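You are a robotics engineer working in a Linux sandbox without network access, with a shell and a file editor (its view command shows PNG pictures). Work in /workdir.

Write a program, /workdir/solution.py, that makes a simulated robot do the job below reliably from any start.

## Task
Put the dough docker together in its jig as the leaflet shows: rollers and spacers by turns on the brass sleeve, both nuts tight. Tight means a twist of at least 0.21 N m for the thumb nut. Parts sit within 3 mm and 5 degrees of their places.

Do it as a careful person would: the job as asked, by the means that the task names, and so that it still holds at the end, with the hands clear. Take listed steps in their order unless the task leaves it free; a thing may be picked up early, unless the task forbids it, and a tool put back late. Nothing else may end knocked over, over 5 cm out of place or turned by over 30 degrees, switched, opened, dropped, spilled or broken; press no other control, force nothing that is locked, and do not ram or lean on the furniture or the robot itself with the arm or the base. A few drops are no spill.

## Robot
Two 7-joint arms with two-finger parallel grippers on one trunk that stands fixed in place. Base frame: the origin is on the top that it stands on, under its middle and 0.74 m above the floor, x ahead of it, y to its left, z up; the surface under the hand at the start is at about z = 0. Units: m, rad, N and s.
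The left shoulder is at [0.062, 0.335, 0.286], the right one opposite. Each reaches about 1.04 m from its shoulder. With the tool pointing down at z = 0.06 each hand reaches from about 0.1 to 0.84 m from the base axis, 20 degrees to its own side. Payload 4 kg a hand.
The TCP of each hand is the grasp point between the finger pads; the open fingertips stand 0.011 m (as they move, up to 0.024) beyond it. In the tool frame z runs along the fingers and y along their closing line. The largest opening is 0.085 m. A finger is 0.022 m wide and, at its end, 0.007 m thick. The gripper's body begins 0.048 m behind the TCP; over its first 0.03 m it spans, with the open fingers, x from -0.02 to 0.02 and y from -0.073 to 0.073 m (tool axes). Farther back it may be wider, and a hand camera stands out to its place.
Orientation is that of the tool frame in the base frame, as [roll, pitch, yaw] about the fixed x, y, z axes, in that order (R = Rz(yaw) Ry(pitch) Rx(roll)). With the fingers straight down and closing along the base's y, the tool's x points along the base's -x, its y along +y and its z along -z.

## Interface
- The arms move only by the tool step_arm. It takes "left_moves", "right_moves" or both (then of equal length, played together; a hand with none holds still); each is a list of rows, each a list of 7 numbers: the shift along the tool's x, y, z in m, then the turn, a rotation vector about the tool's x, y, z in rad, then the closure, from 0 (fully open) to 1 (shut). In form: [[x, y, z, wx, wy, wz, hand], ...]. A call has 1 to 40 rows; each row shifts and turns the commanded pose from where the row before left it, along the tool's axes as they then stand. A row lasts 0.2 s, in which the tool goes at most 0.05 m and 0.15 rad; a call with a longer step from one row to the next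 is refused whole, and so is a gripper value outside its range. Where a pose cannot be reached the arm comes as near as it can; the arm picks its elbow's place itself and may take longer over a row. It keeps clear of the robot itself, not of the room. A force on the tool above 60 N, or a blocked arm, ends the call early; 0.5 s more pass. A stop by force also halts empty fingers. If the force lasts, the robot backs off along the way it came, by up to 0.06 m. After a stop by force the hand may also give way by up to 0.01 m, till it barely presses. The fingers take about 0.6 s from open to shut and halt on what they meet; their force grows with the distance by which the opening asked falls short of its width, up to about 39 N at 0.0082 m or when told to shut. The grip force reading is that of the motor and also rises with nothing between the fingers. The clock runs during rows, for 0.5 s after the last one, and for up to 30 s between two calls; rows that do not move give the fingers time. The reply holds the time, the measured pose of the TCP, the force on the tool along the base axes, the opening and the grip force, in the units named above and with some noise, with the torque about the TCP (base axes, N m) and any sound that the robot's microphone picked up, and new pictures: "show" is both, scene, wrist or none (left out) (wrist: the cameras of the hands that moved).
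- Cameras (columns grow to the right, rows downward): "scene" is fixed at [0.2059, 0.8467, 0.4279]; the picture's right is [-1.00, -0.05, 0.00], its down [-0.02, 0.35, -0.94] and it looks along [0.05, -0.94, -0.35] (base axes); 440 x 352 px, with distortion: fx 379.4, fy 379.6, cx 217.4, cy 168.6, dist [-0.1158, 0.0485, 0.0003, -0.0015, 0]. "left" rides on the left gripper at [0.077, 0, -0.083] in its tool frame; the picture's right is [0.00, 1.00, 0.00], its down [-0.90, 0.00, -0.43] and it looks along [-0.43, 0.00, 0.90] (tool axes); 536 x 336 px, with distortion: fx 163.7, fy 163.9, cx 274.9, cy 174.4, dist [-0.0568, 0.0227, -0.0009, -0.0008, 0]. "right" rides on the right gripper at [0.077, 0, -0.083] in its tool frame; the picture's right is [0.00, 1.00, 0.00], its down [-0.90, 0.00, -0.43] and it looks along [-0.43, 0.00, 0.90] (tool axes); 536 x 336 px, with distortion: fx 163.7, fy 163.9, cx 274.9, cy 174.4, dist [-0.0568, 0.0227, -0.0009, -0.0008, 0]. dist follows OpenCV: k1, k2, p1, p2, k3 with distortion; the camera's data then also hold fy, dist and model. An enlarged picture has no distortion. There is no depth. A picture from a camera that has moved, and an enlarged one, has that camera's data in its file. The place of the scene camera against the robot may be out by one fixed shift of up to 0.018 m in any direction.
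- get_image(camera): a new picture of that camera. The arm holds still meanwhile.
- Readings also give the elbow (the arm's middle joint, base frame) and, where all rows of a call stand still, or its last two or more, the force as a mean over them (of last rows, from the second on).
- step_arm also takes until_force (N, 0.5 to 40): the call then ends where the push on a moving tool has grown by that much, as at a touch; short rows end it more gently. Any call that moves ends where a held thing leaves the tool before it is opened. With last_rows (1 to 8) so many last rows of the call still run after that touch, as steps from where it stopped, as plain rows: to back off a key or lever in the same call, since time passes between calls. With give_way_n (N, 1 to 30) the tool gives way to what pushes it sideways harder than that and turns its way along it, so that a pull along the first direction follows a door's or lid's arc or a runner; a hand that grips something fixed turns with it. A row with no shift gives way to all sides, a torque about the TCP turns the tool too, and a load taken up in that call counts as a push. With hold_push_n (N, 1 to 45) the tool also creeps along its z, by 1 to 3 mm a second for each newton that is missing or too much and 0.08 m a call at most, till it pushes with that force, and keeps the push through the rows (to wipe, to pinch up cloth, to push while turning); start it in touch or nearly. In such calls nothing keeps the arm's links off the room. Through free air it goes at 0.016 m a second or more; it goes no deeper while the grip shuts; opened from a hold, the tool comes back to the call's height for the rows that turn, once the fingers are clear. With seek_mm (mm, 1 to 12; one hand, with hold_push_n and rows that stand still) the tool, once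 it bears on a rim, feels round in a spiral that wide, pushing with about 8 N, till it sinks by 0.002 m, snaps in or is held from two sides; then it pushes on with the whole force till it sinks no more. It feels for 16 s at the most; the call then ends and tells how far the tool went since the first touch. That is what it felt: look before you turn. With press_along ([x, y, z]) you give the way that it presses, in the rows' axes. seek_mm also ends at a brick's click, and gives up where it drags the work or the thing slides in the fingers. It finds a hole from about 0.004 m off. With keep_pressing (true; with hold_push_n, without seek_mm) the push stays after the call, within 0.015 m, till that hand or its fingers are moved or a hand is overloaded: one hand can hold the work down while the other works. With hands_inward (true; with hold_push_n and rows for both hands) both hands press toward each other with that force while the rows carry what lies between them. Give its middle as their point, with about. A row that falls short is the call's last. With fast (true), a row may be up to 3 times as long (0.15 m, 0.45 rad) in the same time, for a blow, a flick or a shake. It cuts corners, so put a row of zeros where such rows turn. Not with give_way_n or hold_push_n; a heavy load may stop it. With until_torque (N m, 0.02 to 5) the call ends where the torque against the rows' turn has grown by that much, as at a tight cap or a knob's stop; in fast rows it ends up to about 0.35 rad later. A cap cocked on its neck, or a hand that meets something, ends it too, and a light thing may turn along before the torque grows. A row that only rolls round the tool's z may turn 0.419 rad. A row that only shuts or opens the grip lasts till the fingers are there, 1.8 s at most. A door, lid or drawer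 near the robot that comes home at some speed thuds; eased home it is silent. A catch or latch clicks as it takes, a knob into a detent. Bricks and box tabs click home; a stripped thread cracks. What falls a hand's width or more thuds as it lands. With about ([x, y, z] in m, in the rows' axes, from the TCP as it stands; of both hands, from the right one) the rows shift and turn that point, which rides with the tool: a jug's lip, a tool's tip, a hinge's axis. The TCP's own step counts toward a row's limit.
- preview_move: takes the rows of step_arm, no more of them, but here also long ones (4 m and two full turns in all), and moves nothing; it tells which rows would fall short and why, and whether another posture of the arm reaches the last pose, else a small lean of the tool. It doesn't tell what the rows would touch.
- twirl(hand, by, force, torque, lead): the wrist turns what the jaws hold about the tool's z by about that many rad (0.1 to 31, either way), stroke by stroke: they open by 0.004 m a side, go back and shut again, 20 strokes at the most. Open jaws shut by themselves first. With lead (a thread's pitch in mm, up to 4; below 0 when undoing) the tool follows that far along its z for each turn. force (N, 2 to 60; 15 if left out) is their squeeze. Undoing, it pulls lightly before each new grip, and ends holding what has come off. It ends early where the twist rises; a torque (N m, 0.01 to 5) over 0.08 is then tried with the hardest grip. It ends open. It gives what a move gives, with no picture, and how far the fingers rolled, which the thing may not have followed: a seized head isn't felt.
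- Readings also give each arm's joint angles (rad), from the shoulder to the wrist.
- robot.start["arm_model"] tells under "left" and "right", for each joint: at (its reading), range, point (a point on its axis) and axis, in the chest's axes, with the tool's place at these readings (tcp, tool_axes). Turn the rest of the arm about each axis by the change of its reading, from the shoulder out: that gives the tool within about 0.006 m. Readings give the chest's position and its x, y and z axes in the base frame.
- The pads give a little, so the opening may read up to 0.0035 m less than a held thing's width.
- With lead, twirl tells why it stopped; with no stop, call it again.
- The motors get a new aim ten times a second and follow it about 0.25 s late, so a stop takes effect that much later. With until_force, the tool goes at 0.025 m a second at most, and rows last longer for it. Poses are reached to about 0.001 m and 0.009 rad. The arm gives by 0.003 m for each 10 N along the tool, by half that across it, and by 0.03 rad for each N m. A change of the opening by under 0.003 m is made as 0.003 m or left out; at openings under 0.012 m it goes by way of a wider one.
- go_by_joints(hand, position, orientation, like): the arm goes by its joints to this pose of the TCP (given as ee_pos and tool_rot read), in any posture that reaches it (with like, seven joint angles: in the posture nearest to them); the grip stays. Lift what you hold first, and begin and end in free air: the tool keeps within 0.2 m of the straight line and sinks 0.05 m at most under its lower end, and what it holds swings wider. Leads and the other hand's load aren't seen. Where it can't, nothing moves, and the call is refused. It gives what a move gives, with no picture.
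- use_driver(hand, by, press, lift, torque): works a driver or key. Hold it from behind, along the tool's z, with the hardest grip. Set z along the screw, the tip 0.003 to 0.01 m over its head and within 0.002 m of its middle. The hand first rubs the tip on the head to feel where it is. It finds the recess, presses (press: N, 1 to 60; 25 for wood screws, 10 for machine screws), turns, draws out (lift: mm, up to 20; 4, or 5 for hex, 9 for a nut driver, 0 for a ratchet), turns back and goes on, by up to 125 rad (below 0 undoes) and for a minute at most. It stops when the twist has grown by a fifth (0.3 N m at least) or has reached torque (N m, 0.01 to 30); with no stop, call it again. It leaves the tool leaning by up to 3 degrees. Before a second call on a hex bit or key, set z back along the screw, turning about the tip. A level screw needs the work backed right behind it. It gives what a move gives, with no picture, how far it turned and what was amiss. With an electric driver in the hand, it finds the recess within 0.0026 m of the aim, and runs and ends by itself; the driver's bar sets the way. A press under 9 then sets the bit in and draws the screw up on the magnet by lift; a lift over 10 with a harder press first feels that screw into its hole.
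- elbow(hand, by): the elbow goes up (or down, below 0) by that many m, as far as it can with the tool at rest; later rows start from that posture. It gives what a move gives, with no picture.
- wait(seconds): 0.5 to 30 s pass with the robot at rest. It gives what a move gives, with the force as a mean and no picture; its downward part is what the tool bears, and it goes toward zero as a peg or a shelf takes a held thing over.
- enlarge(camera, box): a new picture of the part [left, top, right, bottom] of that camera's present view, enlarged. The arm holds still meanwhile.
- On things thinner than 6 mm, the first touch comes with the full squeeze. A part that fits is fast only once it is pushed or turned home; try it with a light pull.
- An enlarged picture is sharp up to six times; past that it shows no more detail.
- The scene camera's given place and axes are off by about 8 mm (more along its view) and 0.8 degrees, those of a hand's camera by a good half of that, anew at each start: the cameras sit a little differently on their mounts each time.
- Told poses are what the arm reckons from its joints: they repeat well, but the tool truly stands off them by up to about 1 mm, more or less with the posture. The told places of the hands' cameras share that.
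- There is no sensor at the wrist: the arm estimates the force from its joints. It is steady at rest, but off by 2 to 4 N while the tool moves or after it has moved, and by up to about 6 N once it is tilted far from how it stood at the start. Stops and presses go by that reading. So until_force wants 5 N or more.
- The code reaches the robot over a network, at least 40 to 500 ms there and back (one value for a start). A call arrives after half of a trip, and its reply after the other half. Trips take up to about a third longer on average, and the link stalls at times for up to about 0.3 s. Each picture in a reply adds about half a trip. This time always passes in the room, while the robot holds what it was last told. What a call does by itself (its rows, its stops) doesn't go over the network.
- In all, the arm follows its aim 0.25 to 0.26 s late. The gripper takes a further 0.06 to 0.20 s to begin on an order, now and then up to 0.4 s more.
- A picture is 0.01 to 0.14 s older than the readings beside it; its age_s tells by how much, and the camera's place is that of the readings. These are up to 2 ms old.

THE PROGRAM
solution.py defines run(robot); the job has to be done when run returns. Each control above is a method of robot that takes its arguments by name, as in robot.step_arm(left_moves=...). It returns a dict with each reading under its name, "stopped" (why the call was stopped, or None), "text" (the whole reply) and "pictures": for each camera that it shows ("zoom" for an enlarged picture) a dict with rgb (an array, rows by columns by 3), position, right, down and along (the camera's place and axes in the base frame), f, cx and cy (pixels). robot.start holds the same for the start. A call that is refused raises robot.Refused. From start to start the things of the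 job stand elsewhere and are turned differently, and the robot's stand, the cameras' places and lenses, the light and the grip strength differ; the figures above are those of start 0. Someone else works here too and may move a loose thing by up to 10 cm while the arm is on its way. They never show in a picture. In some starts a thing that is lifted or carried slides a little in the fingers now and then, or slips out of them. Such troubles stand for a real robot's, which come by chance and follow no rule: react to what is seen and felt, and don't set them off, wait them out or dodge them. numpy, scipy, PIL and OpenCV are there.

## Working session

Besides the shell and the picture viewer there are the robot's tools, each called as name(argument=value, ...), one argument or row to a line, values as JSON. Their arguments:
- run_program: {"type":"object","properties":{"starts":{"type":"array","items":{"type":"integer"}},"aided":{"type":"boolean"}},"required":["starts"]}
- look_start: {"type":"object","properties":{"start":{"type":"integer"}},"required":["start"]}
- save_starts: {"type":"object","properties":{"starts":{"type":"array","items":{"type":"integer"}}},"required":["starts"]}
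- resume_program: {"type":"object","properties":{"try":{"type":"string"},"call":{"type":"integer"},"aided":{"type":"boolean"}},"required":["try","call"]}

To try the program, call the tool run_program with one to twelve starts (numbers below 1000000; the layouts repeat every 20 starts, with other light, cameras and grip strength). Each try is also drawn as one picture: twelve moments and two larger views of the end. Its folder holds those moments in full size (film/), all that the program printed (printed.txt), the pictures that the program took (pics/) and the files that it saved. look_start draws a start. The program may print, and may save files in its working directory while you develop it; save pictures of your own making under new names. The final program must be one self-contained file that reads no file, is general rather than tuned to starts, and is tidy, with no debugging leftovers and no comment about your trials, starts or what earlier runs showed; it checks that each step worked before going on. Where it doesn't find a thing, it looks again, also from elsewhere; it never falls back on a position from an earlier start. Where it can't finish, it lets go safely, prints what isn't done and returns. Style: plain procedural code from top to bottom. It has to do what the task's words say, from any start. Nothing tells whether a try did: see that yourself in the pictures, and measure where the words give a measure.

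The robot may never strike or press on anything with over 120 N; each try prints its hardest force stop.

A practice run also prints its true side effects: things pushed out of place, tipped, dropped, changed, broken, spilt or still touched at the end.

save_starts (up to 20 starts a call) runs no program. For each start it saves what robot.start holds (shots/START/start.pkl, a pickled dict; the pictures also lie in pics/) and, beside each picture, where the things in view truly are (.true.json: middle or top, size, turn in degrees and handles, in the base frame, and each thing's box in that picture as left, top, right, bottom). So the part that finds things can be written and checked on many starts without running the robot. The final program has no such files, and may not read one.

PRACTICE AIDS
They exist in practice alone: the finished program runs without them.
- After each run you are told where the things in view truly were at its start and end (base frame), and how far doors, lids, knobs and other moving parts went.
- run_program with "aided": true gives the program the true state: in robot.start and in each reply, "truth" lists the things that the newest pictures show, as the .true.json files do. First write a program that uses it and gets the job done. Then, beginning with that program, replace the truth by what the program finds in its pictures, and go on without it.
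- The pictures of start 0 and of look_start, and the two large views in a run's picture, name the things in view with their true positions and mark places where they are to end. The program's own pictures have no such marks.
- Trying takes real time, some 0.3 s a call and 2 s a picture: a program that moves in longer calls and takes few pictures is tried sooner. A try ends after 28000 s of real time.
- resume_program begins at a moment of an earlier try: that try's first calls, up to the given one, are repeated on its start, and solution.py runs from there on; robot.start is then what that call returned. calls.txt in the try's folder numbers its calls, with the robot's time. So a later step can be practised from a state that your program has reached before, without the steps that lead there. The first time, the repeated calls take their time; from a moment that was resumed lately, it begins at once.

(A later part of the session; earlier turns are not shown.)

```bash
cd /workdir && cat src/6_*.py src/7_*.py
```

```text
# ---------------------------------------------------------------- looking round

def go_above(point, forward, height):
    """Brings a camera high above a point, as near as an arm can; returns the way, or None.

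    The way's second pose lies a little to the side, for a stereo picture.
    """
    columns, ways = tall_things(), []
    places = [point] + [point + reach * bearing(k * np.pi / 3) for reach in (0.1, 0.2) for k in range(6)]
    for hand, place, turn in product(S.calibrated or HANDS, places, np.arange(-np.pi, np.pi, np.pi / 4)):
        p, R = overhead(hand, (place, rot((heading(forward) + turn) * Z) @ DOWN), height)
        inward = np.sign((0.4 - apart(p[:2], S.arms[hand].shoulder[:2])) * (p - S.arms[hand].shoulder) @ R[:, 1])
        way = plan_way(hand, [(p, R), (p + 0.05 * (inward or 1) * R[:, 1], R)], WIDEST, columns, height)
        if way:
            way.cost += abs(wrapped(turn, np.pi)) + 0.3 * abs(turn) + 15 * apart(p[:2], point[:2]) + (hand != S.busy)
            ways.append(way)
    for way in sorted(ways, key=lambda way: way.cost)[:16:3]:
        if go_high(way):
            open_wide(way.hand)
            return way
    return None


def open_wide(hand):
    if S.asked[hand] < WIDEST:
        set_fingers(hand, WIDEST)


def look_down(hand, point):
    """An enlarged picture of the top round a point."""
    return look(hand, at_height(point, 0), 0.17)


def find_jig():
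    """Finds the jig, and by the blue board on its right which way round it stands."""
    for x, y in ((0.36, 0.1), (0.36, 0.45), (0.36, -0.3), (0.6, 0.0), (0.2, 0.0), (0.2, 0.7), (0.2, -0.7)):
        way = go_above(np.array([x, y, 0.0]), X, 0.40)
        if way is None:
            continue
        wide = look(way.hand)
        masks = colour_masks(wide)
        greys = [opened(masks["jig"], 5), opened(masks["jig"] | masks["plate"], 5), masks["jig"]]
        for pixel in [pixel for grey in greys for pixel in patches(wide, grey, 0.012, 0.032)]:
            middle = at_height(on_level(wide, pixel, 0.01), 0)
            view = look(way.hand, middle, 0.13)
            jig = recognise(view, "jig", project(view, middle), 0.018, 0.003, height=0.0)
            middle, yaw = on_level(view, project(view, jig.p), 0.0), heading(jig.R[:, 0])
            field = middle + grid(0.01, 0.12 * bearing(yaw), 0.12 * bearing(yaw + np.pi / 2))
            blue = [within(wide, masks["board"], field - 0.25 * bearing(yaw + turn)).sum() for turn in (0, np.pi)]
            if jig.score > 0.45 and max(blue) > 60 + 3 * min(blue):
                S.jig = thing("jig", middle, rot((yaw + np.pi * np.argmax(blue)) * Z))
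                return
    raise Stuck("the jig and the parts board are not to be seen")


def vantages(along, across):
    """Points round the jig, in a winding order."""
    points = [S.jig.p + S.jig.R @ [x, y, 0] for k, x in enumerate(along) for y in across[::(-1) ** k]]
    return points if apart(points[0], tool(S.busy)[0]) < apart(points[-1], tool(S.busy)[0]) else points[::-1]


def survey():
    """Finds the jig, the tall things about it and the loose parts, and calibrates the cameras."""
    find_jig()
    tiles, pairs = [], []
    for point in vantages((0.3, 0.0, -0.3), (-0.13, 0.13)):
        way = go_above(point, -S.jig.R[:, 1], 0.36)
        if way:
            tiles.append(look_down(way.hand, point))
            first = look(way.hand)
            if move(way.hand, way.poses[1:]):
                pairs.append((first, look(way.hand)))
    if not pairs:
        raise Stuck("the top cannot be looked over")
    map_room(pairs)
    for hand in sorted(HANDS, key=lambda hand: hand != S.busy):
        calibrate(hand, 0.0) or calibrate(hand, 0.4)
    if not S.calibrated:
        raise Stuck("neither hand camera could be calibrated on the jig")
    map_room(pairs)
    for view in tiles:
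        note_parts(view, SHAPES)


def calibrate(hand, twist):
    """Looks at the jig from several sides, to learn where it is and how the camera sits on this hand."""
    columns, square, leaning = tall_things(), [], []
    for yaw in np.arange(0, 2 * np.pi, np.pi / 8):
        R = rot(yaw * Z) @ DOWN
        square.append(plan_way(hand, [(on_jig(0, 0.215) - 0.04 * R[:, 0], R)], WIDEST, columns))
        leaning.append(plan_way(hand, [(on_jig(0, 0.2) - 0.02 * R[:, 0], R @ rot(0.45 * Y))], WIDEST, columns))
    square, leaning = list(filter(None, square)), list(filter(None, leaning))
    if len(square) < 6 or not leaning:
        return False
    middle = np.clip(np.median([way.angles[1][6] for way in square]), -1.0, 1.0) + twist
    picks, views = [(square, middle - 1.5), (square, middle), (leaning, middle), (square, middle + 1.5)], []
    for ways, angle in picks if joints(hand)[6] < middle else picks[::-1]:
        for way in sorted(ways, key=lambda way: abs(way.angles[1][6] - angle) + 0.3 * way.cost)[:3]:
            if go_high(way) and go_low(way):
                views.append(look(hand, [on_jig(x, z) for x in (-0.075, 0.075) for z in (0, 0.1)], 0.045))
                break
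    return len(views) >= 3 and fit_mount(hand, views)


def fit_mount(hand, views):
    """Fits the jig's place and the camera's seat together; tells whether they explain the pictures."""
    S.mount_error[hand] = np.zeros(6)
    seen = [thing("jig", S.jig.p, S.jig.R) for _ in views]
    for view, jig in zip(views, seen):
        search(view, jig, 0.003, [0.03 * X, 0.03 * Y], np.outer([-0.06, -0.03, 0, 0.03, 0.06], Z))
    slopes = np.vstack([np.c_[np.eye(2), -view.R[:2, :2]] for view in views])
    guess = np.linalg.lstsq(slopes, np.concatenate([jig.p[:2] for jig in seen]), rcond=None)[0]
    S.mount_error[hand][:2] = guess[2:]
    jig = thing("jig", at_height(guess, 0), max(seen, key=lambda jig: jig.score).R)
    fit(views, jig, [0.01, 0.01, 0.0003, 1e-6, 1e-6, 0.05], np.repeat([0.007, 0.005, 0.003, 0.002, 0.001], 4),
        mount_doubt=[0.005, 0.005, 0.012, 0.01, 0.01, 0.01])
    if jig.score > 0.6:
        S.jig = S.calibrated[hand] = jig
    return jig.score > 0.6


def failures(part):
    return sum(failed.kind == part.kind and apart(failed.p, part.p) < 0.02 for failed in S.failed)


def find(kind):
    """A loose part of this kind. Looks first where a part went missing, and all round if none is known."""
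    places = vantages((0.2, -0.2), (-0.05, 0.2)) + vantages((0.45, 0.15, -0.15, -0.45), (-0.2, 0.05, 0.3))
    while S.missed or places and all(part.kind != kind or failures(part) > 1 for part in S.parts):
        point = (S.missed or places).pop(0)
        way = go_above(point, -S.jig.R[:, 1], TRAVEL_HEIGHT)
        if way:
            note_parts(look_down(way.hand, point), S.wanted)
    parts = [part for part in S.parts if part.kind == kind and failures(part) < 4]
    if not parts:
        raise Stuck(f"no loose {kind} that can be taken is to be seen")
    return min(parts, key=lambda part: (failures(part), part.score < 0.68, apart(part.p, S.jig.p)))


def examine(hand, part):
    """Looks at a part from close by and from higher up; updates its pose and tells whether it is there."""
    near = look(hand, ends_of(part), 0.045)
    move(hand, [overhead(hand, S.aim[hand], S.aim[hand][0][2] + HOVER)])
    far = look(hand, ends_of(part), 0.06)
    seen = recognise(near, part.kind, project(near, part.p), 0.015, 0.0015)
    search(far, seen, 0.001, [0.025 * unit(seen.p - eye(near)[0])])
    fit([near, far], seen, [0.005, 0.005, 0.005, 0.1, 0.1, 0.1])
    if seen.kind == "nut":
        seen = right_way_up([near, far], seen)
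    if abs(seen.R[2, 2]) > np.cos(0.13):
        seen.R = swing(seen.R[:, 2], np.sign(seen.R[2, 2]) * Z) @ seen.R
        fit([near, far], seen, [0.005, 0.005, 0.005, 1e-6, 1e-6, 0.1])
        rest = seen.p[2] - resting_height(seen.kind, seen.R)
        support = min((0.0, BOARD_TOP, PLATE_REST), key=lambda level: abs(level - rest))
        if abs(support - rest) < 0.0025:
            seen.p = on_level(near, project(near, seen.p), seen.p[2] + support - rest)
            fit([near, far], seen, [0.002, 0.002, 1e-6, 1e-6, 1e-6, 0.05], (0.0008, 0.0006))
    masks = colour_masks(far)
    if seen.score < 0.48 or tint(far, masks[seen.kind], seen) < 0.15:
        return False
    around = at_height(seen.p, 0.004) + grid(0.004, 0.06 * X, 0.06 * Y)
    strange = opened(~masks["empty"] & (cv2.dilate(cover(far, seen).astype(np.uint8), np.ones((13, 13))) == 0), 7)
    tops = np.where(within(far, strange, around), 0.02, np.where(within(far, masks["board"], around), BOARD_TOP, 0))
    seen.clutter = np.c_[around[:, :2], tops, np.full(len(tops), 0.002)][tops > 0]
    vars(part).update(vars(seen))
    return True


def measure_in_hand(hand):
    """Looks at the held part, which may have slid, and updates its pose in the fingers.

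    One picture tells little of its depth, so a part that is about where it was gripped keeps that depth.
    """
    held = S.held[hand]
    view = look(hand, ends_of(in_base(held, tool(hand))), 0.012 + min(SHAPES[held.kind].width / 2, 0.022))
    p, R = view.tool
    gripped, stay, slid = (in_base(held, view.tool) for _ in range(3))
    search(view, stay, 0.0005, [0.002 * R[:, 0], 0.0015 * R[:, 1], 0.002 * R[:, 2]])
    fit([view], stay, [0.002, 0.001, 0.001, 0.004, 0.01, 0.01], axes=R)
    ray = stay.p - eye(view)[0]
    at_depth = stay.p - ray * ((stay.p - gripped.p) @ R[:, 2]) / (ray @ R[:, 2])
    if apart(at_depth, gripped.p) < 0.0012:
        stay.p = at_depth
    search(view, slid, 0.001, [0.012 * R[:, 0], 0.012 * R[:, 2]], np.outer(np.arange(-0.5, 0.51, 0.05), R[:, 1]))
    fit([view], slid, [0.004, 0.001, 0.004, 0.01, 0.1, 0.01], axes=R)
    seen = slid if slid.score > stay.score + 0.06 else stay
    S.held[hand] = thing(held.kind, R.T @ (seen.p - p), R.T @ seen.R)


def find_posts(hand, xs):
    """Looks at the tips of these posts and shifts the jig to them, for the frame has some play; tells if any shows."""
    shifts, scores = [], []
    for x in xs:
        post = thing("post", on_jig(x, POST_TOP))
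        view = look(hand, post.p, 0.012)
        search(view, post, 0.0004, [0.003 * X, 0.003 * Y])
        fit([view], post, [0.001, 0.001, 1e-6, 1e-6, 1e-6, 1e-6], (0.0008, 0.0006, 0.0005))
        scores.append(post.score)
        if post.score > 0.5:
            shifts.append(post.p - on_jig(x, POST_TOP))
    if shifts:
        S.jig.p = S.jig.p + at_height(np.mean(shifts, axis=0), 0)
    return max(scores) > 0.25


def height_on_post(hand, step):
    """How far above its place the step's part is seen on its post; None if it is not seen there."""
    refused = []
    for _ in range(3):
        way = go(lambda others: plan_over_post(hand, step.x, [0.185], refused + others))
        if way is None:
            break
        part = thing(step.kind, on_jig(step.x, step.z), rot(step.turn * Z) @ S.jig.R)
        view = look(hand, ends_of(part) + [on_jig(step.x, POST_TOP)], 0.035)
        rise_to = min(0.026, (POST_TOP + 0.008 - step.z) / 2 + 0.003)
        part.p = part.p + (rise_to - 0.006) * Z
        turns = np.outer(np.arange(-3, 3) * PIN_STEP / 6 if step.kind == "roller" else [0], Z)
        search(view, part, 0.0007, [0.0007 * X, 0.0007 * Y, rise_to * Z], turns)
        fit([view], part, [0.0005, 0.0005, 0.002, 1e-6, 1e-6, 0.03], (0.001, 0.0008, 0.0006))
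        if part.score > 0.4:
            return part.p[2] - step.z
        refused.append(way)
    return None
# ---------------------------------------------------------------- the job

def begin(robot):
    vars(S).clear()
    S.robot, S.now = robot, dict(robot.start)
    S.arms = {hand: read_arm(hand) for hand in HANDS}
    S.aim = {hand: tool(hand) for hand in HANDS}
    S.asked = {hand: WIDEST for hand in HANDS}
    S.lenses = robot.start["pictures"]
    S.mount = {hand: tool(hand)[1].T @ camera_axes(S.lenses[hand]) for hand in HANDS}
    S.mount_error = {hand: np.zeros(6) for hand in HANDS}
    S.skew = {hand: camera_skew(hand, S.lenses[hand]) for hand in HANDS}
    S.busy, S.held, S.calibrated, S.wood = None, {}, {}, {}
    S.jig, S.room, S.stack_top = None, np.zeros((0, 4)), FRAME_TOP
    S.parts, S.failed, S.bare, S.missed, S.wanted = [], [], [], [], set(SHAPES)


def leaflet():
    """The steps: the part, where along the frame and how high its middle ends, and how it is turned."""
    steps = [("sleeve", POST_X, (FRAME_TOP + SLEEVE_TOP) / 2, 0.0)]
    for k in range(9):
        steps.append(("spacer" if k % 2 else "roller", POST_X, FRAME_TOP + 0.01 * k + 0.005, (k % 4 == 2) * PIN_STEP / 2))
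    steps += [("grip", -POST_X, (FRAME_TOP + SLEEVE_TOP) / 2, 0.0), ("plate", 0.0, (SLEEVE_TOP + PLATE_TOP) / 2, 0.0)]
    steps += [("nut", x, PLATE_TOP + underside("nut"), 0.0) for x in (POST_X, -POST_X)]
    return [Record(kind=kind, x=x, z=z, turn=turn) for kind, x, z, turn in steps]


def forget(part):
    S.parts = [other for other in S.parts if other is not part]


def feel_down(hand, pose, guarded, force):
    """Goes down to a pose, and over the last stretch stops at a touch."""
    if move(hand, [(pose[0] + guarded * Z, pose[1])]):
        move(hand, [pose], step=0.02, until_force=force)


def grasp(way, part):
    """Goes down from above the part and grips it; tells whether it is in the fingers."""
    hand, (p, R) = way.hand, way.poses[1]
    set_fingers(hand, way.width)
    feel_down(hand, (p, R), 0.035 if part.kind in TUBES and upright(part) else 0.02, 6)
    short = tool(hand)[0] - p
    if np.linalg.norm(short) < 0.003:
        set_fingers(hand, 0.0)
        if holding(hand, part.kind):
            S.held[hand] = thing(part.kind, way.held.p - short[2] * R[2], way.held.R)
            forget(part)
            move(hand, [(p + 0.025 * Z, R)], step=0.01)
            return True
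        set_fingers(hand, way.width)
    move(hand, way.poses[:1])
    open_wide(hand)
    return False


def take(step):
    """Finds the step's part, looks at it from close by and grips it; returns the hand if it is ready to place it."""
    part, refused = find(step.kind), []
    glanced, examined, looks, misses = False, None, 0, 0
    while len(refused) < 8 and misses < 3:
        way = plan_grasp(part, step, refused)
        if way is None:
            break
        hand, near = way.hand, close_by(way)
        if not (near or go_high(way)):
            refused.append(way)
            continue
        if examined != hand or not near and looks < 3:
            examined = None
            open_wide(hand)
        if not glanced:
            glanced = True
            note_parts(look_down(hand, part.p), S.wanted)
            if all(other is not part for other in S.parts):
                break
        elif not go_low(way):
            refused.append(way)
        elif examined is None:
            examined, looks = hand, looks + 1
            if looks > 8 or not examine(hand, part):
                break
        elif not grasp(way, part):
            examined, misses = None, misses + 1
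            refused.append(way)
        elif to_be_righted(part):
            set_down(hand)
            return None
        else:
            return hand
    forget(part)
    S.failed.append(part)
    S.missed = [at_height(part.p, 0)]
    return None


def let_go(hand):
    """Opens the fingers a little and lifts them clear."""
    set_fingers(hand, SHAPES[S.held.pop(hand).kind].width + 0.012)
    if tool(hand)[0][2] < 0.25:
        move(hand, [overhead(hand, S.aim[hand], S.aim[hand][0][2] + 0.045)], step=0.02)


def bottom_of_held(hand):
    return in_base(S.held[hand], tool(hand)).p[2] - underside(S.held[hand].kind)


def threaded(hand, step):
    """Whether the held part is so low that its post must be passing through it."""
    return bottom_of_held(hand) < {"nut": POST_TOP - 0.0017, "plate": SLEEVE_TOP + 0.003}.get(step.kind, SLEEVE_TOP - 0.007)


def feel_for_bore(hand):
    """Circles the held part on the rim that it has met, until it slips over it."""
    call("step_arm", **{hand + "_moves": rows_along(hand, [S.aim[hand]] * 2, 1.0)},
         hold_push_n=8, seek_mm=4, press_along=(-tool(hand)[1][2]).tolist())
    S.aim[hand] = tool(hand)
    check_hold(hand)


def lower_onto_post(hand, step):
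    """Brings the held part down over its post; tells whether it went on."""
    blind = []
    for attempt in range(4):
        way = go(lambda refused: plan_placing(hand, S.held[hand], step, refused + blind))
        if way is None:
            return False
        measure_in_hand(hand)
        if step.kind == "plate":
            find_posts(hand, (POST_X, -POST_X))
        elif not find_posts(hand, (step.x,)):
            blind.append(way)
            if len(blind) == 3:
                raise Stuck("the post is not standing where it was")
            continue
        held = S.held[hand]
        clear = carrying(held, on_jig(step.x, POST_TOP + 0.018 + underside(step.kind)), way.yaw)
        end = carrying(held, on_jig(step.x, lowest_hold(held, step) - 0.0005), way.yaw)
        if not move(hand, [clear], step=0.015):
            continue
        move(hand, [end], step=0.02, until_force=8)
        if attempt and not threaded(hand, step):
            feel_for_bore(hand)
            move(hand, [(at_height(S.aim[hand][0], end[0][2]), end[1])], step=0.02, until_force=8)
        missed_thread = step.kind == "nut" and bottom_of_held(hand) < PLATE_TOP + 0.002
        if threaded(hand, step) and not missed_thread:
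            return True
        move(hand, [(at_height(S.aim[hand][0], clear[0][2]), clear[1])], step=0.015)
        if missed_thread:
            S.held[hand] = turned_over(held)
            return False
    return False


def set_down(hand):
    """Puts the held part on a bare spot, or failing that on what is below it, and lets go."""
    with suppress(Slipped):
        way = go(lambda refused: plan_setting_down(hand, S.held[hand], refused))
        if way:
            measure_in_hand(hand)
            p, R = carrying(S.held[hand], *way.place)
            feel_down(hand, (p - 0.004 * Z, R), 0.02, 5)
        else:
            move(hand, [(at_height(S.aim[hand][0], 0.02), S.aim[hand][1])], until_force=6)
    S.missed = [at_height(tool(hand)[0], 0)]
    let_go(hand)


def press_down(hand, step):
    """Pushes a part that hangs on its post down with the fingertips."""
    width = 2 * SHAPES[step.kind].bore + 0.003
    lowest = max(step.z + SHAPES[step.kind].half + fingertip(width), POST_TOP - 0.042)
    way = go(lambda refused: plan_over_post(hand, step.x, [0.2, lowest], refused))
    if way:
        set_fingers(hand, width)
        move(hand, way.poses[1:], step=0.02, until_force=12)
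        move(hand, way.poses[:1])
        open_wide(hand)


def turn_nut(hand, place, angle, torque):
    """Sets the open fingers squarely round the nut and turns it on; tells whether the twist rose to the torque."""
    R = S.aim[hand][1]
    move(hand, [(place, swing(R[:, 2], -Z) @ R)], until_force=6)
    reply = call("twirl", hand=hand, by=angle, force=15, torque=torque, lead=THREAD_PITCH_MM)
    S.aim[hand] = tool(hand)
    return "rose to the torque" in (reply["stopped"] or "")


def screw_on(hand, step, above):
    """Runs the nut that sits on its post down the thread and tightens it; tells whether it is tight."""
    home = step.z + SHAPES["nut"].half - SHAPES["nut"].depth + fingertip(SHAPES["nut"].width)
    height = home + max(above, 0.0)
    if not go(lambda refused: plan_over_post(hand, step.x, [0.185, height, home], refused, wrist_room=1.5)):
        return False
    set_fingers(hand, 0.042)
    for _ in range(6):
        if turn_nut(hand, on_jig(step.x, height), 12.0, SNUG) or S.now["stopped"]:
            break
        height = max(home, height - 12.0 / (2 * np.pi) * THREAD_PITCH_MM / 1000)
    reached = [turn_nut(hand, on_jig(step.x, home), 1.6, TIGHT) for _ in range(2)]
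    tight = any(reached) or turn_nut(hand, on_jig(step.x, home), 1.6, SNUG)
    set_fingers(hand, 0.045)
    move(hand, [shifted(hand, 0.04 * Z)])
    return tight


def put_on(step):
    """Fetches the step's part and puts it on its post; returns the hand and how far above its place the part is."""
    for _ in range(14):
        try:
            hand = take(step)
            felt = hand is not None and lower_onto_post(hand, step)
            if hand and not felt:
                set_down(hand)
            if not felt:
                continue
        except Slipped:
            hand, felt = S.busy, False
        left_at = at_height(tool(hand)[0], 0)
        let_go(hand)
        above = height_on_post(hand, step) if apart(left_at, on_jig(step.x, 0)) < 0.08 else None
        if above is not None or felt:
            return hand, 0.007 if above is None else above
        S.missed = [left_at]
    raise Stuck(f"the {step.kind} could not be brought to its post")


def do_step(step):
    """Puts the step's part on, and presses or screws it home."""
    hand, above = put_on(step)
    tight = step.kind != "nut"
    for _ in range(3):
        if tight and (above is None or above < 0.004):
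            return
        if step.kind == "nut":
            tight = screw_on(hand, step, above or 0.0)
        else:
            press_down(hand, step)
        above = height_on_post(hand, step)
        if above is None and not tight:
            S.missed = [on_jig(step.x, 0)]
            hand, above = put_on(step)
    if not tight or (above or 0.0) >= 0.004:
        raise Stuck(f"the {step.kind} did not go home")


def run(robot):
    begin(robot)
    steps = leaflet()
    try:
        survey()
        while steps:
            S.wanted = {step.kind for step in steps}
            S.parts = [part for part in S.parts if part.kind in S.wanted]
            do_step(steps[0])
            if steps[0].kind in ("roller", "spacer"):
                S.stack_top = steps[0].z + SHAPES[steps[0].kind].half
            steps.pop(0)
    except (Stuck, robot.Refused) as trouble:
        print(f"Stopped: {trouble}. Not done: {', '.join(step.kind for step in steps)}.")
    for hand in HANDS:
        if hand in S.held:
            set_down(hand)
        rise(hand)
```

```bash
cd /workdir && cat dev/log.py dev/drop.py dev/nuts.py build.sh brief.sh off.py; ls runs | tail -30
```

```text
import pickle, time as _time
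_LOG=open('log.txt','w')
def say(*a): print(round(S.now['clock']),*a,file=_LOG,flush=True)
def mm(v): return np.round(np.asarray(v)*1e3,1).tolist()
def plain(v): return {k:x for k,x in vars(v).items() if k not in('tone','tensors')}
def overlay(name,v,things):
    im=v.rgb[:,:,::-1].copy()
    for t in things:
        for u in project(v,outline(v,t)[0]):
            if abs(u).max()<2000: cv2.circle(im,tuple(np.round(u*16).astype(int).tolist()),12,(0,0,255),-1,cv2.LINE_AA,4)
    cv2.imwrite(f"o_{S.now['clock']:06.1f}_{name}.jpg",im)
def wrap(name,after,before=None):
    f=globals()[name]
    def g(*a,**k):
        b=before(*a,**k) if before else None
        r=f(*a,**k); after(r,b,*a,**k); return r
    globals()[name]=g
FITS=[]; DUMP=dict(pairs=None,tiles=[],calib=[],examine=[],hand=[],post=[])
def _f(r,b,views,part,*a,**k): FITS.append((views,part)); del FITS[:-40]
wrap('fit',_f)
def _call(r,b,control,**k):
    extra=[l for l in r['text'].split('\n') if l and not l.startswith(('left','right','chest','clock','stopped','fingers rolled','strokes','stops so far'))]
    if control!='enlarge' and ((r['stopped'] and 'as much as was asked' not in r['stopped']) or extra or control=='twirl'): say('   !',control,r['stopped'],extra,mm(tool(S.busy or 'left')[0]),r.get('fingers rolled',''))
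wrap('call',_call)
wrap('find_jig',lambda r,b: say('jig',mm(S.jig.p),round(np.degrees(heading(S.jig.R[:,0]))),round(FITS[-1][1].score,2)))
def _room(r,b,pairs): say('room',len(S.room)); DUMP['pairs']=[[plain(v) for v in p] for p in pairs]
wrap('map_room',_room)
def _fm(r,b,hand,views): DUMP['calib'].append([plain(v) for v in views]); say('calib',hand,mm(FITS[-1][1].p),np.round(S.mount_error[hand]*[1e3,1e3,1e3,57.3,57.3,57.3],2).tolist(),round(FITS[-1][1].score,2))
wrap('fit_mount',_fm)
def _np(r,b,view,kinds):
    DUMP['tiles'].append(plain(view))
    if S.surveyed:
        new=[(p.kind,mm(p.p),round(p.score,2)) for p in S.parts if all(p is not o for o in b)]; gone=[(p.kind,mm(p.p)) for p in b if all(p is not o for o in S.parts)]
        if new or gone: say('  noted new',new,'gone',gone); overlay('note',view,S.parts)
wrap('note_parts',_np,lambda *a: list(S.parts))
def _sv(r,b): S.surveyed=True; DUMP['ntiles']=len(DUMP['tiles']); say('parts',*[f"{p.kind}{np.round(p.p*1e3).astype(int).tolist()}{'' if upright(p) else 'T'}:{p.score:.2f}" for p in sorted(S.parts,key=lambda p:p.kind)],'bare',len(S.bare))
wrap('survey',_sv,lambda: setattr(S,'surveyed',False))
def _ex(r,b,hand,part):
    views,seen=FITS[-1]; seen=part if r else seen; DUMP['examine'].append(([plain(v) for v in views],part.kind,b,seen.p,seen.R))
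    say('examine',hand,part.kind,r,mm(seen.p),'moved',mm(seen.p-b),'tilt',round(np.degrees(np.arccos(np.clip(seen.R[2,2],-1,1)))),round(seen.score,2),'clutter',len(seen.clutter)); overlay('ex',views[0],[seen])
wrap('examine',_ex,lambda hand,part: part.p.copy())
wrap('grasp',lambda r,b,way,part: say('  grasp',r,'lean',round(np.degrees(np.arccos(min(1,-way.poses[1][1][2,2])))),'cost',round(way.cost,2),'w',opening(way.hand),S.now[way.hand+'_grip_force']))
def _mh(r,h0,hand):
    h=S.held[hand]; v=FITS[-1][0][0]; DUMP['hand'].append((plain(v),h0.kind,h0.p,h0.R))
    say('  in hand',mm(h.p-h0.p),np.round(np.degrees(h0.R@turn_between(h0.R,h.R)),1).tolist(),'stay/slid',round(FITS[-2][1].score,2),round(FITS[-1][1].score,2),'w',opening(hand)); overlay('hand',v,[in_base(h,v.tool)])
wrap('measure_in_hand',_mh,lambda hand: S.held[hand])
wrap('find_posts',lambda r,b,hand,xs: say('  post',mm(S.jig.p-b)[:2],[round(f[1].score,2) for f in FITS[-len(xs):]]),lambda *a: S.jig.p.copy())
wrap('lower_onto_post',lambda r,b,hand,step: r or say('  NOT LOWERED',mm(tool(hand)[0])))
wrap('carry_across',lambda r,b,way: r or say('  high route',np.round(way.angles[1]-joints(way.hand),1).tolist()))
_call0=call
def call(control,**k):
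    try: return _call0(control,**k)
    except S.robot.Refused as e:
        say('   ! REFUSED',control,k.get('hand'),str(e)[:60],mm(k.get('position',0)),np.round(k.get('like',0),1).tolist(),'from',np.round(joints(k.get('hand','left')),1).tolist()); raise
_ch=check_hold
def check_hold(hand):
    try: _ch(hand)
    except Slipped: say('  SLIPPED',S.held[hand].kind,mm(tool(hand)[0]),opening(hand)); raise
def _hp(r,b,hand,step):
    v,p=FITS[-1]; DUMP['post'].append((plain(v[0]),vars(step),S.jig.p,S.jig.R)); say('  on post',step.kind,r and mm(r),round(p.score,2)); overlay('on',v[0],[p])
wrap('height_on_post',_hp)
wrap('feel_for_bore',lambda r,b,hand: say('  SEEK from',mm(b),'to',mm(tool(hand)[0])),lambda hand: tool(hand)[0])
def _mv(r,b,hand,poses,**k):
    if k.get('until_force')==8: say('    down to',mm(in_base(S.held[hand],tool(hand)).p[2]-underside(S.held[hand].kind)),'off',mm(tool(hand)[0]-poses[-1][0])[:2],'skew',mm(S.skew[hand]))
    elif not r and not k.get('until_force'): say('   ! move short',mm(tool(hand)[0]),mm(poses[-1][0]),np.round(joints(hand),2).tolist())
wrap('move',_mv)
def _save(step):
    st={k:v for k,v in vars(S).items() if k not in('robot','now','lenses')}; st['lenses']={h:dict({k:S.lenses[h][k] for k in('f','cx','cy','dist')},shape=S.lenses[h]['rgb'].shape) for h in HANDS}
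    S.count=st['count']=getattr(S,'count',-1)+1; st['now']={k:v for k,v in S.now.items() if k not in('pictures','truth','arm_model')}
    pickle.dump(st,open(f"state_{S.count:02d}.pkl",'wb')); say('STEP',S.count,step.kind,'at',S.now['clock'])
wrap('do_step',lambda *a: None,_save)
wrap('screw_on',lambda r,b,*a: say('  screwed',r))
wrap('set_down',lambda r,b,*a: say('  SET DOWN'))
wrap('press_down',lambda r,b,*a: say('  PRESSED'))
wrap('take',lambda r,b,step: r or say('  TAKE FAILED',step.kind))
wrap('plan_grasp',lambda r,b,part,step,refused: (r is None or refused) and say('  plan',part.kind,mm(part.p),r and r.hand,'refused',len(refused)))
_run=run
def run(robot):
    t0=_time.process_time()
    try: _run(robot)
    finally:
        say('END cpu',round(_time.process_time()-t0))
        DUMP.update(skew=S.skew,mount=S.mount,err=S.mount_error,jigs={h:(j.p,j.R) for h,j in S.calibrated.items()},arms={h:vars(a) for h,a in S.arms.items()},room=S.room)
        pickle.dump(DUMP,open('dump.pkl','wb'))
# practice only: opens the fingers somewhere on the way, to see the recovery
_RNG=np.random.default_rng(); _DR=dict(left=0,armed=False); DROPS=2
_mv0=move
def move(hand,poses,step=0.03,**o):
    if _DR['armed'] and hand in S.held and len(poses)>=4:
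        _DR['armed']=False; _DR['left']-=1
        rows=rows_along(hand,poses,step)[:36]; k=int(_RNG.integers(2,len(rows)-1))
        rows=rows[:k]+[r[:6]+[0.3] for r in (rows[k:k+3]+[[0]*7])]
        call('step_arm',**{hand+'_moves':rows}); S.aim[hand]=tool(hand); say('  DROPPED',S.held[hand].kind,mm(tool(hand)[0])); raise Slipped
    return _mv0(hand,poses,step=step,**o)
_lo=lower_onto_post
def lower_onto_post(hand,step):
    _DR['armed']=_DR['left']>0 and S.held[hand].R[2,2]<-0.8
    try: return _lo(hand,step)
    finally: _DR['armed']=False
_po=put_on
def put_on(step):
    _DR['left']=DROPS
    return _po(step)
_lf=leaflet
def leaflet(): return _lf()[12:]
def do_step(step): say('STEP nut'); put_on(step)
#!/bin/bash
cd /workdir; python3 - "$@" <<'P'
import glob,sys
t='\n\n\n'.join(open(f).read().strip('\n') for f in sorted(glob.glob('src/*.py'))+sys.argv[1:])+'\n'
open('solution.py','w').write(t); compile(t,'solution.py','exec'); print(t.count('\n'),'lines')
P
#!/bin/bash
# odd lines of the logs of a batch
for r in runs/$1*; do echo "== $r $(grep -c STEP $r/log.txt) steps, end $(tail -1 $r/log.txt), grip $(grep -m1 -o 'w 0.0[0-9]* [0-9.]*$' $r/log.txt)"; head -c 600 $r/printed.txt; grep -E '!|SET|PRESS|SEEK|NOT|FAIL|False|None|plan' $r/log.txt | grep -v 'twirl None' | cut -c1-${2:-130} | sed 's/the twist at the wrist rose to the torque asked for/ROSE/' | head -${3:-14}; done
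import glob,pickle,sys,os,time
import numpy as np, cv2
G={}
def load_src():
    t='\n\n'.join(open(f).read() for f in sorted(glob.glob('/workdir/src/*.py')))
    exec(compile(t,'src','exec'),globals())
load_src()
KINDS={'brass sleeve':'sleeve','wooden grip':'grip','pin roller':'roller','green spacer':'spacer','side plate':'plate','thumb nut':'nut'}
def surveys(): return sorted(glob.glob('/workdir/runs/01[45]_start*/survey.pkl'),key=lambda f:f.split('start')[1])
def load(f,calib=True):
    d=pickle.load(open(f,'rb')); vars(S).clear()
    S.mount=d['mount']; S.mount_error={h:(e.copy() if calib else e*0) for h,e in d['err'].items()}
    S.jig=thing('jig',*d['jig']); S.parts=[]; S.room=np.zeros((0,4)); S.stack_top=FRAME_TOP; S.held={}; S.arms={h:Record(**a) for h,a in d['arms'].items()}; S.placed=[]; S.wood={}; S.cleared=[]
    views=[]; truth=[]
    for v in d['views']:
        r=Record(**v); r.tone=np.log(r.rgb.astype(np.float32)+25); r.tensors={}; views.append(r)
        for t in v['truth']:
            if not any(o['name']==t['name'] and o['centre']==t['centre'] for o in truth): truth.append(t)
    return views,truth
def save_grid(name,ims,cols,scale=1.0):
    ims=[cv2.resize(i,None,fx=scale,fy=scale,interpolation=cv2.INTER_AREA) if scale!=1 else i for i in ims]
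    h=max(i.shape[0] for i in ims); w=max(i.shape[1] for i in ims)
    out=np.zeros((h*((len(ims)+cols-1)//cols),w*cols,3),np.uint8)
    for k,i in enumerate(ims): out[k//cols*h:k//cols*h+i.shape[0],k%cols*w:k%cols*w+i.shape[1]]=i
    cv2.imwrite(name,out[:,:,::-1])
def V(v):
    r=Record(**v); r.tone=np.log(r.rgb.astype(np.float32)+25); r.tensors={}; return r
def load_dump(run):
    d=pickle.load(open(f'/workdir/runs/{run}/dump.pkl','rb')); vars(S).clear()
    S.mount=d['mount']; S.mount_error={h:e.copy() for h,e in d['err'].items()}
    S.calibrated={h:thing('jig',*j) for h,j in d['jigs'].items()}; S.jig=list(S.calibrated.values())[0]
    S.parts=[]; S.room=d['room']; S.stack_top=FRAME_TOP; S.held={}; S.arms={h:Record(**a) for h,a in d['arms'].items()}; S.wood={}; S.bare=[]; S.busy=None
    return d
def draw(v,things,im=None,col=(255,0,0)):
    im=v.rgb.copy() if im is None else im
    for t in things:
        pts=outline(v,t)[0] if not isinstance(t,np.ndarray) else t
        for u in project(v,pts):
            if abs(u).max()<2000: cv2.circle(im,tuple(np.round(u*16).astype(int).tolist()),12,col,-1,cv2.LINE_AA,4)
    return im
mm=lambda v: np.round(np.asarray(v)*1e3,1).tolist()
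def load_state(run,k):
    st=pickle.load(open(f'/workdir/runs/{run}/state_{k:02d}.pkl','rb')); vars(S).clear(); vars(S).update(st)
def showway(w):
    if w is None: print('  None'); return
    print('  ',w.hand,'cost',round(w.cost,2),'top',mm(w.top[0]),'lean',round(np.degrees(np.arccos(min(1,-w.top[1][2,2])))),'yaw',round(np.degrees(heading(w.top[1][:,0]))),'q',np.round(w.angles[0],2).tolist())
import json
from PIL import Image
def pic_view(path,hand='left'):
    j=json.load(open(path.replace('.png','.json'))); rgb=np.array(Image.open(path).convert('RGB'))
    return V(dict(hand=hand,p=np.array(j['position']),R=camera_axes(j),f=j['f'],c=np.array([j['cx'],j['cy']])-0.5,rgb=rgb,holding=False))
015_start46
015_start47
015_start50
015_start53
015_start55
015_start57
016_start41
017_start41
018_start41
019_start41
020_start41
021_start64
022_start61
022_start63
022_start64
022_start65
022_start66
022_start67
022_start70
022_start73
022_start74
022_start75
022_start76
022_start77
023_start42
023_start55
024_start42
024_start55
025_start17
025_start30
```

```bash
cd /workdir && cut -c1-200 runs/025_start17/log.txt | head -90; echo ======; cut -c1-200 runs/025_start30/log.txt | head -90
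```

```text
10 jig [262.9, -11.9, 0.0] 90 0.37
56 room 547
88 calib right [260.1, -9.7, 0.0] [-0.64, 2.8, -6.96, -0.32, -0.27, -0.04] 0.82
129 calib left [260.3, -9.8, 0.1] [1.33, -3.74, 2.12, -0.01, 0.01, -0.14] 0.8
129 room 552
129 parts grip[178, -93, 45]:0.82 nut[169, -292, 18]T:0.55 nut[137, -225, 17]T:0.81 plate[266, -251, 20]:0.93 roller[384, 158, 7]:0.78 roller[227, 245, 8]:0.77 roller[224, 130, 7]:0.76 roller[66, 188,
129 STEP nut
158 examine left nut True [135.6, -227.6, 12.6] moved [-1.1, -2.3, -4.4] tilt 30 0.78 clutter 385
169   grasp True lean 16 cost 2.75 w 0.0293 40.8
174   in hand [-0.6, 0.2, -1.4] [-0.0, -19.1, -0.0] stay/slid 0.49 0.72 w 0.0293
181   SET DOWN
181   TAKE FAILED nut
188   noted new [('nut', [49.1, -150.1, 11.2], 0.85)] gone []
193 examine left nut True [49.2, -150.2, 9.0] moved [0.1, -0.0, -2.2] tilt 0 0.8 clutter 7
203   grasp True lean 0 cost 0.34 w 0.0293 40.7
207    ! step_arm None ['heard: thud'] [262.3, 49.2, 195.0] 
207   DROPPED nut [262.3, 49.2, 195.0]
226   on post nut None 0.05
236   noted new [('nut', [382.4, 153.9, 15.0], 0.55), ('nut', [366.9, -236.5, 19.4], 0.54), ('nut', [264.0, -199.9, 13.4], 0.69)] gone []
242   noted new [('nut', [273.3, -461.9, 17.5], 0.57)] gone [('nut', [366.9, -236.5, 19.4])]
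246 examine left nut False [263.2, -195.7, 18.4] moved [-0.8, 4.2, 5.0] tilt 157 0.51 clutter 0
246   TAKE FAILED nut
269 examine left nut True [172.6, -301.9, 17.0] moved [-0.7, 0.1, 2.3] tilt 0 0.81 clutter 584
279   grasp True lean 10 cost 0.89 w 0.0295 40.6
281    ! step_arm stopped in row 8 (left hand): the held thing left the tool; the commanded pose is now the measured one ['heard: thud'] [180.8, -267.1, 195.8] 
281   DROPPED nut [180.8, -267.1, 195.8]
298   noted new [('nut', [173.6, -304.5, 15.0], 0.91)] gone []
314 examine left nut True [173.2, -304.6, 17.0] moved [-0.3, -0.1, 2.0] tilt 0 0.8 clutter 572
324   grasp True lean 10 cost 0.88 w 0.0295 40.8
329   in hand [-0.3, 0.1, 0.0] [-0.0, -0.0, 0.0] stay/slid 0.67 0.66 w 0.0295
329   post [-0.3, -0.1] [0.87]
333     down to 121.5 off [0.2, 0.0] skew [0.6, 1.4, 0.0]
338   on post nut 9.0 0.59
338 STEP nut
359 examine left nut False [400.1, 158.8, -4.7] moved [17.7, 4.9, -19.6] tilt 80 0.13 clutter 0
359   TAKE FAILED nut
376   noted new [('nut', [214.3, -732.9, 18.2], 0.67)] gone []
381 examine right nut False [272.4, -467.2, 19.1] moved [-0.9, -5.3, 1.6] tilt 98 0.37 clutter 0
381   TAKE FAILED nut
387   noted new [('nut', [361.5, -163.9, 18.7], 0.63)] gone []
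393   noted new [] gone [('nut', [361.5, -163.9, 18.7])]
393   TAKE FAILED nut
413   noted new [('nut', [131.6, -845.8, 18.7], 0.57)] gone []
418 examine right nut True [213.6, -732.3, 22.9] moved [-0.7, 0.7, 4.6] tilt 89 0.64 clutter 505
438 examine right nut True [212.4, -737.8, 22.0] moved [-1.2, -5.5, -0.9] tilt 87 0.61 clutter 487
458 examine right nut True [212.8, -737.7, 20.6] moved [0.4, 0.1, -1.4] tilt 88 0.61 clutter 477
468    ! move short [195.8, -735.7, 40.2] [196.2, -737.8, 62.6] [-1.67, 0.73, -0.11, 1.99, -0.77, 0.59, 2.26]
468   grasp True lean 28 cost 1.8 w 0.0271 40.6
468   high route [2.4, 0.1, 0.1, -0.4, 1.3, 0.7, -1.7]
470    ! step_arm stopped in row 2 (right hand): the force on the tool passed its limit at 60 N (the readings are from after the stop); the commanded pose is now the measured one [] [197.2, -739.5, 44
470   SLIPPED nut [197.2, -739.5, 44.7] 0.0065
473    ! move short [196.1, -736.5, 86.9] [197.2, -739.5, 89.7] [-1.63, 0.62, -0.07, 1.96, -0.69, 0.71, 2.14]
473   SET DOWN
473   TAKE FAILED nut
488   noted new [('nut', [225.4, -464.1, 19.4], 0.65), ('nut', [211.9, -835.5, 18.4], 0.63), ('nut', [212.2, -885.4, 18.9], 0.6), ('nut', [137.3, -723.0, 17.9], 0.66), ('nut', [136.7, -786.4, 18.1], 0
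497 examine right nut True [132.3, -773.0, 14.5] moved [-4.4, 13.4, -3.6] tilt 92 0.54 clutter 103
518 examine right nut True [139.4, -776.3, 29.9] moved [7.1, -3.4, 15.4] tilt 85 0.56 clutter 168
538 examine right nut True [132.1, -776.0, 15.0] moved [-7.3, 0.3, -14.9] tilt 90 0.58 clutter 95
541    ! REFUSED go_by_joints right it found no way there; nothing moved [112.7, -775.8, 330.0] [-1.9, 0.4, -0.0, 1.5, -0.7, 1.5, 2.0] from [-1.0, 0.5, 0.1, 1.3, 0.5, 1.6, -2.1]
565   grasp True lean 40 cost 2.75 w 0.0336 40.6
565   high route [2.6, -0.1, 0.1, -0.1, 1.3, 0.2, -1.9]
578   in hand [14.7, 0.9, 3.8] [-0.0, 12.2, 0.0] stay/slid 0.35 0.67 w 0.0336
585   SET DOWN
585   TAKE FAILED nut
606 examine right nut True [138.3, -894.7, 21.3] moved [4.8, 7.5, 3.4] tilt 88 0.6 clutter 180
624 examine right nut True [131.2, -895.7, 30.8] moved [-7.1, -1.0, 9.5] tilt 85 0.51 clutter 149
643 examine right nut True [136.5, -895.2, 33.3] moved [5.3, 0.5, 2.4] tilt 85 0.58 clutter 171
668    ! move short [154.8, -898.7, 52.4] [154.5, -894.1, 75.6] [-1.1, 1.04, 0.07, 1.17, 0.52, 1.21, -2.19]
668   grasp True lean 35 cost 1.2 w 0.0319 40.7
670    ! step_arm stopped in row 5 (right hand): the arm was blocked (hand on something outside); the commanded pose is now the measured one [] [154.9, -898.8, 53.5] 
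670    ! move short [154.9, -898.8, 53.5] [500.0, -108.3, 96.5] [-1.09, 1.07, 0.08, 1.11, 0.49, 1.27, -2.1]
670   high route [1.2, -0.4, -0.1, 0.7, -1.3, -0.5, 1.0]
672    ! step_arm stopped in row 6 (right hand): the arm was blocked (hand on something outside); the commanded pose is now the measured one [] [154.2, -898.9, 54.7] 
672    ! move short [154.2, -898.9, 54.7] [154.9, -898.8, 330.0] [-1.1, 1.08, 0.1, 1.08, 0.46, 1.29, -2.03]
673   SLIPPED nut [154.5, -885.2, 56.1] 0.0108
677    ! move short [154.4, -897.8, 100.0] [154.5, -885.2, 101.1] [-1.12, 1.0, 0.03, 1.08, 0.51, 1.37, -1.74]
677   SET DOWN
677   TAKE FAILED nut
684   noted new [('nut', [175.6, -605.6, 19.7], 0.55), ('nut', [141.2, -703.4, 18.0], 0.55), ('nut', [141.2, -898.9, 19.0], 0.65)] gone []
693 examine right nut False [239.8, -474.1, 2.4] moved [14.4, -10.0, -17.0] tilt 93 0.32 clutter 0
693   TAKE FAILED nut
699   noted new [('nut', [375.6, -154.6, 18.9], 0.64), ('nut', [213.4, -733.2, 17.6], 0.69)] gone []
708 examine right nut True [213.4, -732.1, 17.9] moved [0.1, 1.1, 0.3] tilt 94 0.62 clutter 498
718   grasp False lean 34 cost 2.24 w 0.0852 0.0
718   plan nut [213.4, -732.1, 17.9] None refused 1
718   TAKE FAILED nut
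732 examine right nut True [212.2, -882.4, 20.3] moved [-0.5, 0.5, 0.7] tilt 91 0.64 clutter 489
751 examine right nut True [213.2, -887.1, 24.0] moved [1.0, -4.7, 3.7] tilt 84 0.61 clutter 508
770 examine right nut True [212.2, -887.6, 24.3] moved [-1.0, -0.5, 0.3] tilt 89 0.62 clutter 514
796    ! step_arm stopped in row 4 (right hand): the held thing left the tool; the commanded pose is now the measured one [] [192.9, -887.9, 65.8] 
======
15 jig [304.5, -59.7, 0.0] 90 0.43
69 room 657
108 calib right [309.8, -59.9, 0.2] [1.36, -1.93, 8.01, -0.27, 0.82, 0.14] 0.83
158 calib left [310.3, -59.3, 0.0] [0.99, 2.17, 3.56, -0.16, 0.1, -0.36] 0.82
158 room 497
158 parts nut[233, -183, 11]:0.85 nut[164, -236, 12]:0.87 plate[321, -294, 20]:0.93 roller[419, 115, 8]:0.77 roller[327, 179, 8]:0.85 roller[306, 296, 8]:0.75 roller[220, 125, 8]:0.77 roller[182, 221,
158 STEP nut
181 examine left nut True [232.1, -187.2, 14.6] moved [-1.1, -3.9, 3.9] tilt 44 0.82 clutter 370
195 examine left nut True [231.0, -185.9, 14.0] moved [-1.1, 1.3, -0.6] tilt 36 0.79 clutter 373
208 examine left nut True [231.3, -185.4, 14.2] moved [0.3, 0.4, 0.3] tilt 30 0.81 clutter 364
222   grasp True lean 10 cost 1.56 w 0.0293 31.5
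227   in hand [0.8, -0.5, -0.0] [-0.0, -0.4, -0.0] stay/slid 0.47 0.51 w 0.0293
235   SET DOWN
235   TAKE FAILED nut
253   noted new [('nut', [149.1, -102.4, 11.2], 0.9)] gone []
261 examine left nut True [149.0, -102.7, 9.0] moved [-0.1, -0.4, -2.2] tilt 0 0.78 clutter 27
273   grasp True lean 0 cost 0.09 w 0.0279 31.4
276   DROPPED nut [149.7, -102.8, 195.1]
285   noted new [('nut', [150.3, -102.9, 11.3], 0.81)] gone []
285   noted new [('nut', [217.7, 120.2, 19.0], 0.53)] gone []
292 examine left nut True [150.2, -103.1, 9.0] moved [-0.1, -0.2, -2.3] tilt 0 0.78 clutter 28
305   grasp True lean 0 cost 0.09 w 0.0293 32.0
308    ! step_arm None ['heard: thud'] [221.7, -61.3, 194.5] 
308   DROPPED nut [221.7, -61.3, 194.5]
320   noted new [('nut', [191.4, -81.7, 10.3], 0.81)] gone []
331 examine left nut True [190.8, -82.1, 9.0] moved [-0.3, -0.5, -1.3] tilt 0 0.79 clutter 55
343   grasp True lean 0 cost 0.12 w 0.0296 31.9
348   in hand [0.2, 0.1, 0.0] [0.0, 0.1, -0.0] stay/slid 0.56 0.57 w 0.0296
348   post [0.3, -0.3] [0.75]
354     down to 121.5 off [-0.4, -0.1] skew [-1.1, -1.4, 0.1]
359   on post nut 8.0 0.71
359 STEP nut
367   noted new [('nut', [246.4, -444.1, 17.7], 0.52)] gone []
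374 examine left nut True [164.2, -237.7, 9.0] moved [0.5, -1.6, -4.0] tilt 0 0.81 clutter 161
386   grasp True lean 0 cost 0.48 w 0.0289 32.1
391    ! step_arm None ['heard: thud'] [343.7, -114.0, 195.2] 
391   DROPPED nut [343.7, -114.0, 195.2]
413   on post nut None 0.1
424   noted new [('nut', [237.5, -319.2, 12.6], 0.77)] gone []
436 examine left nut True [236.6, -319.7, 13.0] moved [-0.3, -0.4, -1.6] tilt 180 0.79 clutter 655
451 examine left nut True [236.7, -320.0, 13.0] moved [0.1, -0.3, -0.0] tilt 180 0.74 clutter 458
464   grasp False lean 65 cost 0.56 w 0.0851 0.0
464   plan nut [236.7, -320.0, 13.0] left refused 1
479 examine left nut True [236.9, -320.1, 13.0] moved [0.3, -0.0, -0.0] tilt 180 0.82 clutter 491
479   plan nut [236.9, -320.1, 13.0] left refused 1
492   grasp True lean 65 cost 0.56 w 0.0276 32.2
492   high route [-0.6, -0.4, 0.2, 0.2, -1.0, 1.9, -0.5]
496    ! REFUSED go_by_joints left it found no way there; nothing moved [164.8, -35.2, 330.0] [0.7, 0.1, 0.0, 1.9, -0.8, 1.3, -1.1] from [1.4, 0.4, -0.0, 2.0, -0.7, -0.4, 0.5]
503    ! go_by_joints stopped (left hand): the held thing left the tool; the commanded pose is now the measured one ['heard: thud'] [245.4, -180.4, 376.9] 
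503   SLIPPED nut [245.4, -180.4, 376.9] 0.0
505   SET DOWN
505   TAKE FAILED nut
530 examine left nut False [215.1, 127.4, 30.0] moved [-6.2, 7.8, 9.8] tilt 127 0.1 clutter 0
530   TAKE FAILED nut
538   noted new [('nut', [217.9, -139.1, 17.7], 0.53)] gone []
564 examine right nut False [216.9, -141.3, 11.5] moved [-1.0, -2.2, -6.2] tilt 93 0.38 clutter 0
564   TAKE FAILED nut
574   noted new [('nut', [324.2, 173.6, 18.2], 0.62)] gone []
590 examine right nut False [325.1, 175.7, 32.6] moved [0.9, 2.1, 14.4] tilt 134 0.05 clutter 0
590   TAKE FAILED nut
610   noted new [('nut', [319.2, -496.7, 18.2], 0.62)] gone []
617 examine right nut True [253.4, -441.2, 21.2] moved [5.9, 1.3, 3.2] tilt 83 0.48 clutter 539
638 examine left nut True [255.5, -451.6, 9.4] moved [2.0, -10.4, -11.8] tilt 94 0.52 clutter 502
650 examine left nut False [252.7, -440.7, 24.1] moved [-2.7, 11.0, 14.7] tilt 92 0.54 clutter 0
650   TAKE FAILED nut
676   noted new [('nut', [395.8, -574.2, 19.6], 0.53)] gone []
680   noted new [('nut', [445.6, -452.1, 19.2], 0.6), ('nut', [258.9, -452.2, 18.9], 0.53)] gone []
687 examine right nut True [316.0, -489.5, 31.1] moved [-3.2, 7.1, 12.9] tilt 95 0.49 clutter 733
704   grasp False lean 45 cost 0.62 w 0.0851 0.1
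704   plan nut [316.0, -489.5, 31.1] None refused 1
704   TAKE FAILED nut
734 examine right nut True [446.3, -437.6, 14.0] moved [0.6, 14.5, -5.2] tilt 87 0.52 clutter 525
754 examine left nut False [444.5, -423.8, 23.3] moved [-1.8, 13.9, 9.3] tilt 90 0.14 clutter 0
754   TAKE FAILED nut
772   noted new [('nut', [303.2, -574.7, 18.1], 0.54), ('nut', [381.7, -216.9, 18.7], 0.53)] gone []
783   noted new [] gone [('nut', [381.7, -216.9, 18.7])]
783   TAKE FAILED nut
787   noted new [('nut', [479.1, -496.5, 20.3], 0.61)] gone []
810 examine right nut False [480.9, -512.3, 10.9] moved [1.8, -15.8, -9.3] tilt 114 0.3 clutter 0
810   TAKE FAILED nut
822   noted new [('nut', [381.6, -216.4, 19.9], 0.57)] gone []
822   plan nut [303.2, -574.7, 18.1] None refused 0
822   TAKE FAILED nut
832   noted new [('nut', [448.8, -456.8, 20.3], 0.55), ('nut', [262.7, -787.4, 20.2], 0.55), ('nut', [179.9, -784.2, 19.7], 0.59)] gone []
845 examine right nut False [466.6, -453.7, 1.1] moved [17.8, 3.1, -19.2] tilt 91 0.26 clutter 0
845   TAKE FAILED nut
852   noted new [] gone [('nut', [381.6, -216.4, 19.9])]
876 examine right nut False [393.5, -579.1, 19.2] moved [-2.2, -4.8, -0.4] tilt 115 0.29 clutter 0
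876   TAKE FAILED nut
886   noted new [('nut', [255.4, -492.2, 19.0], 0.58), ('nut', [416.3, -581.7, 18.7], 0.53)] gone []
```

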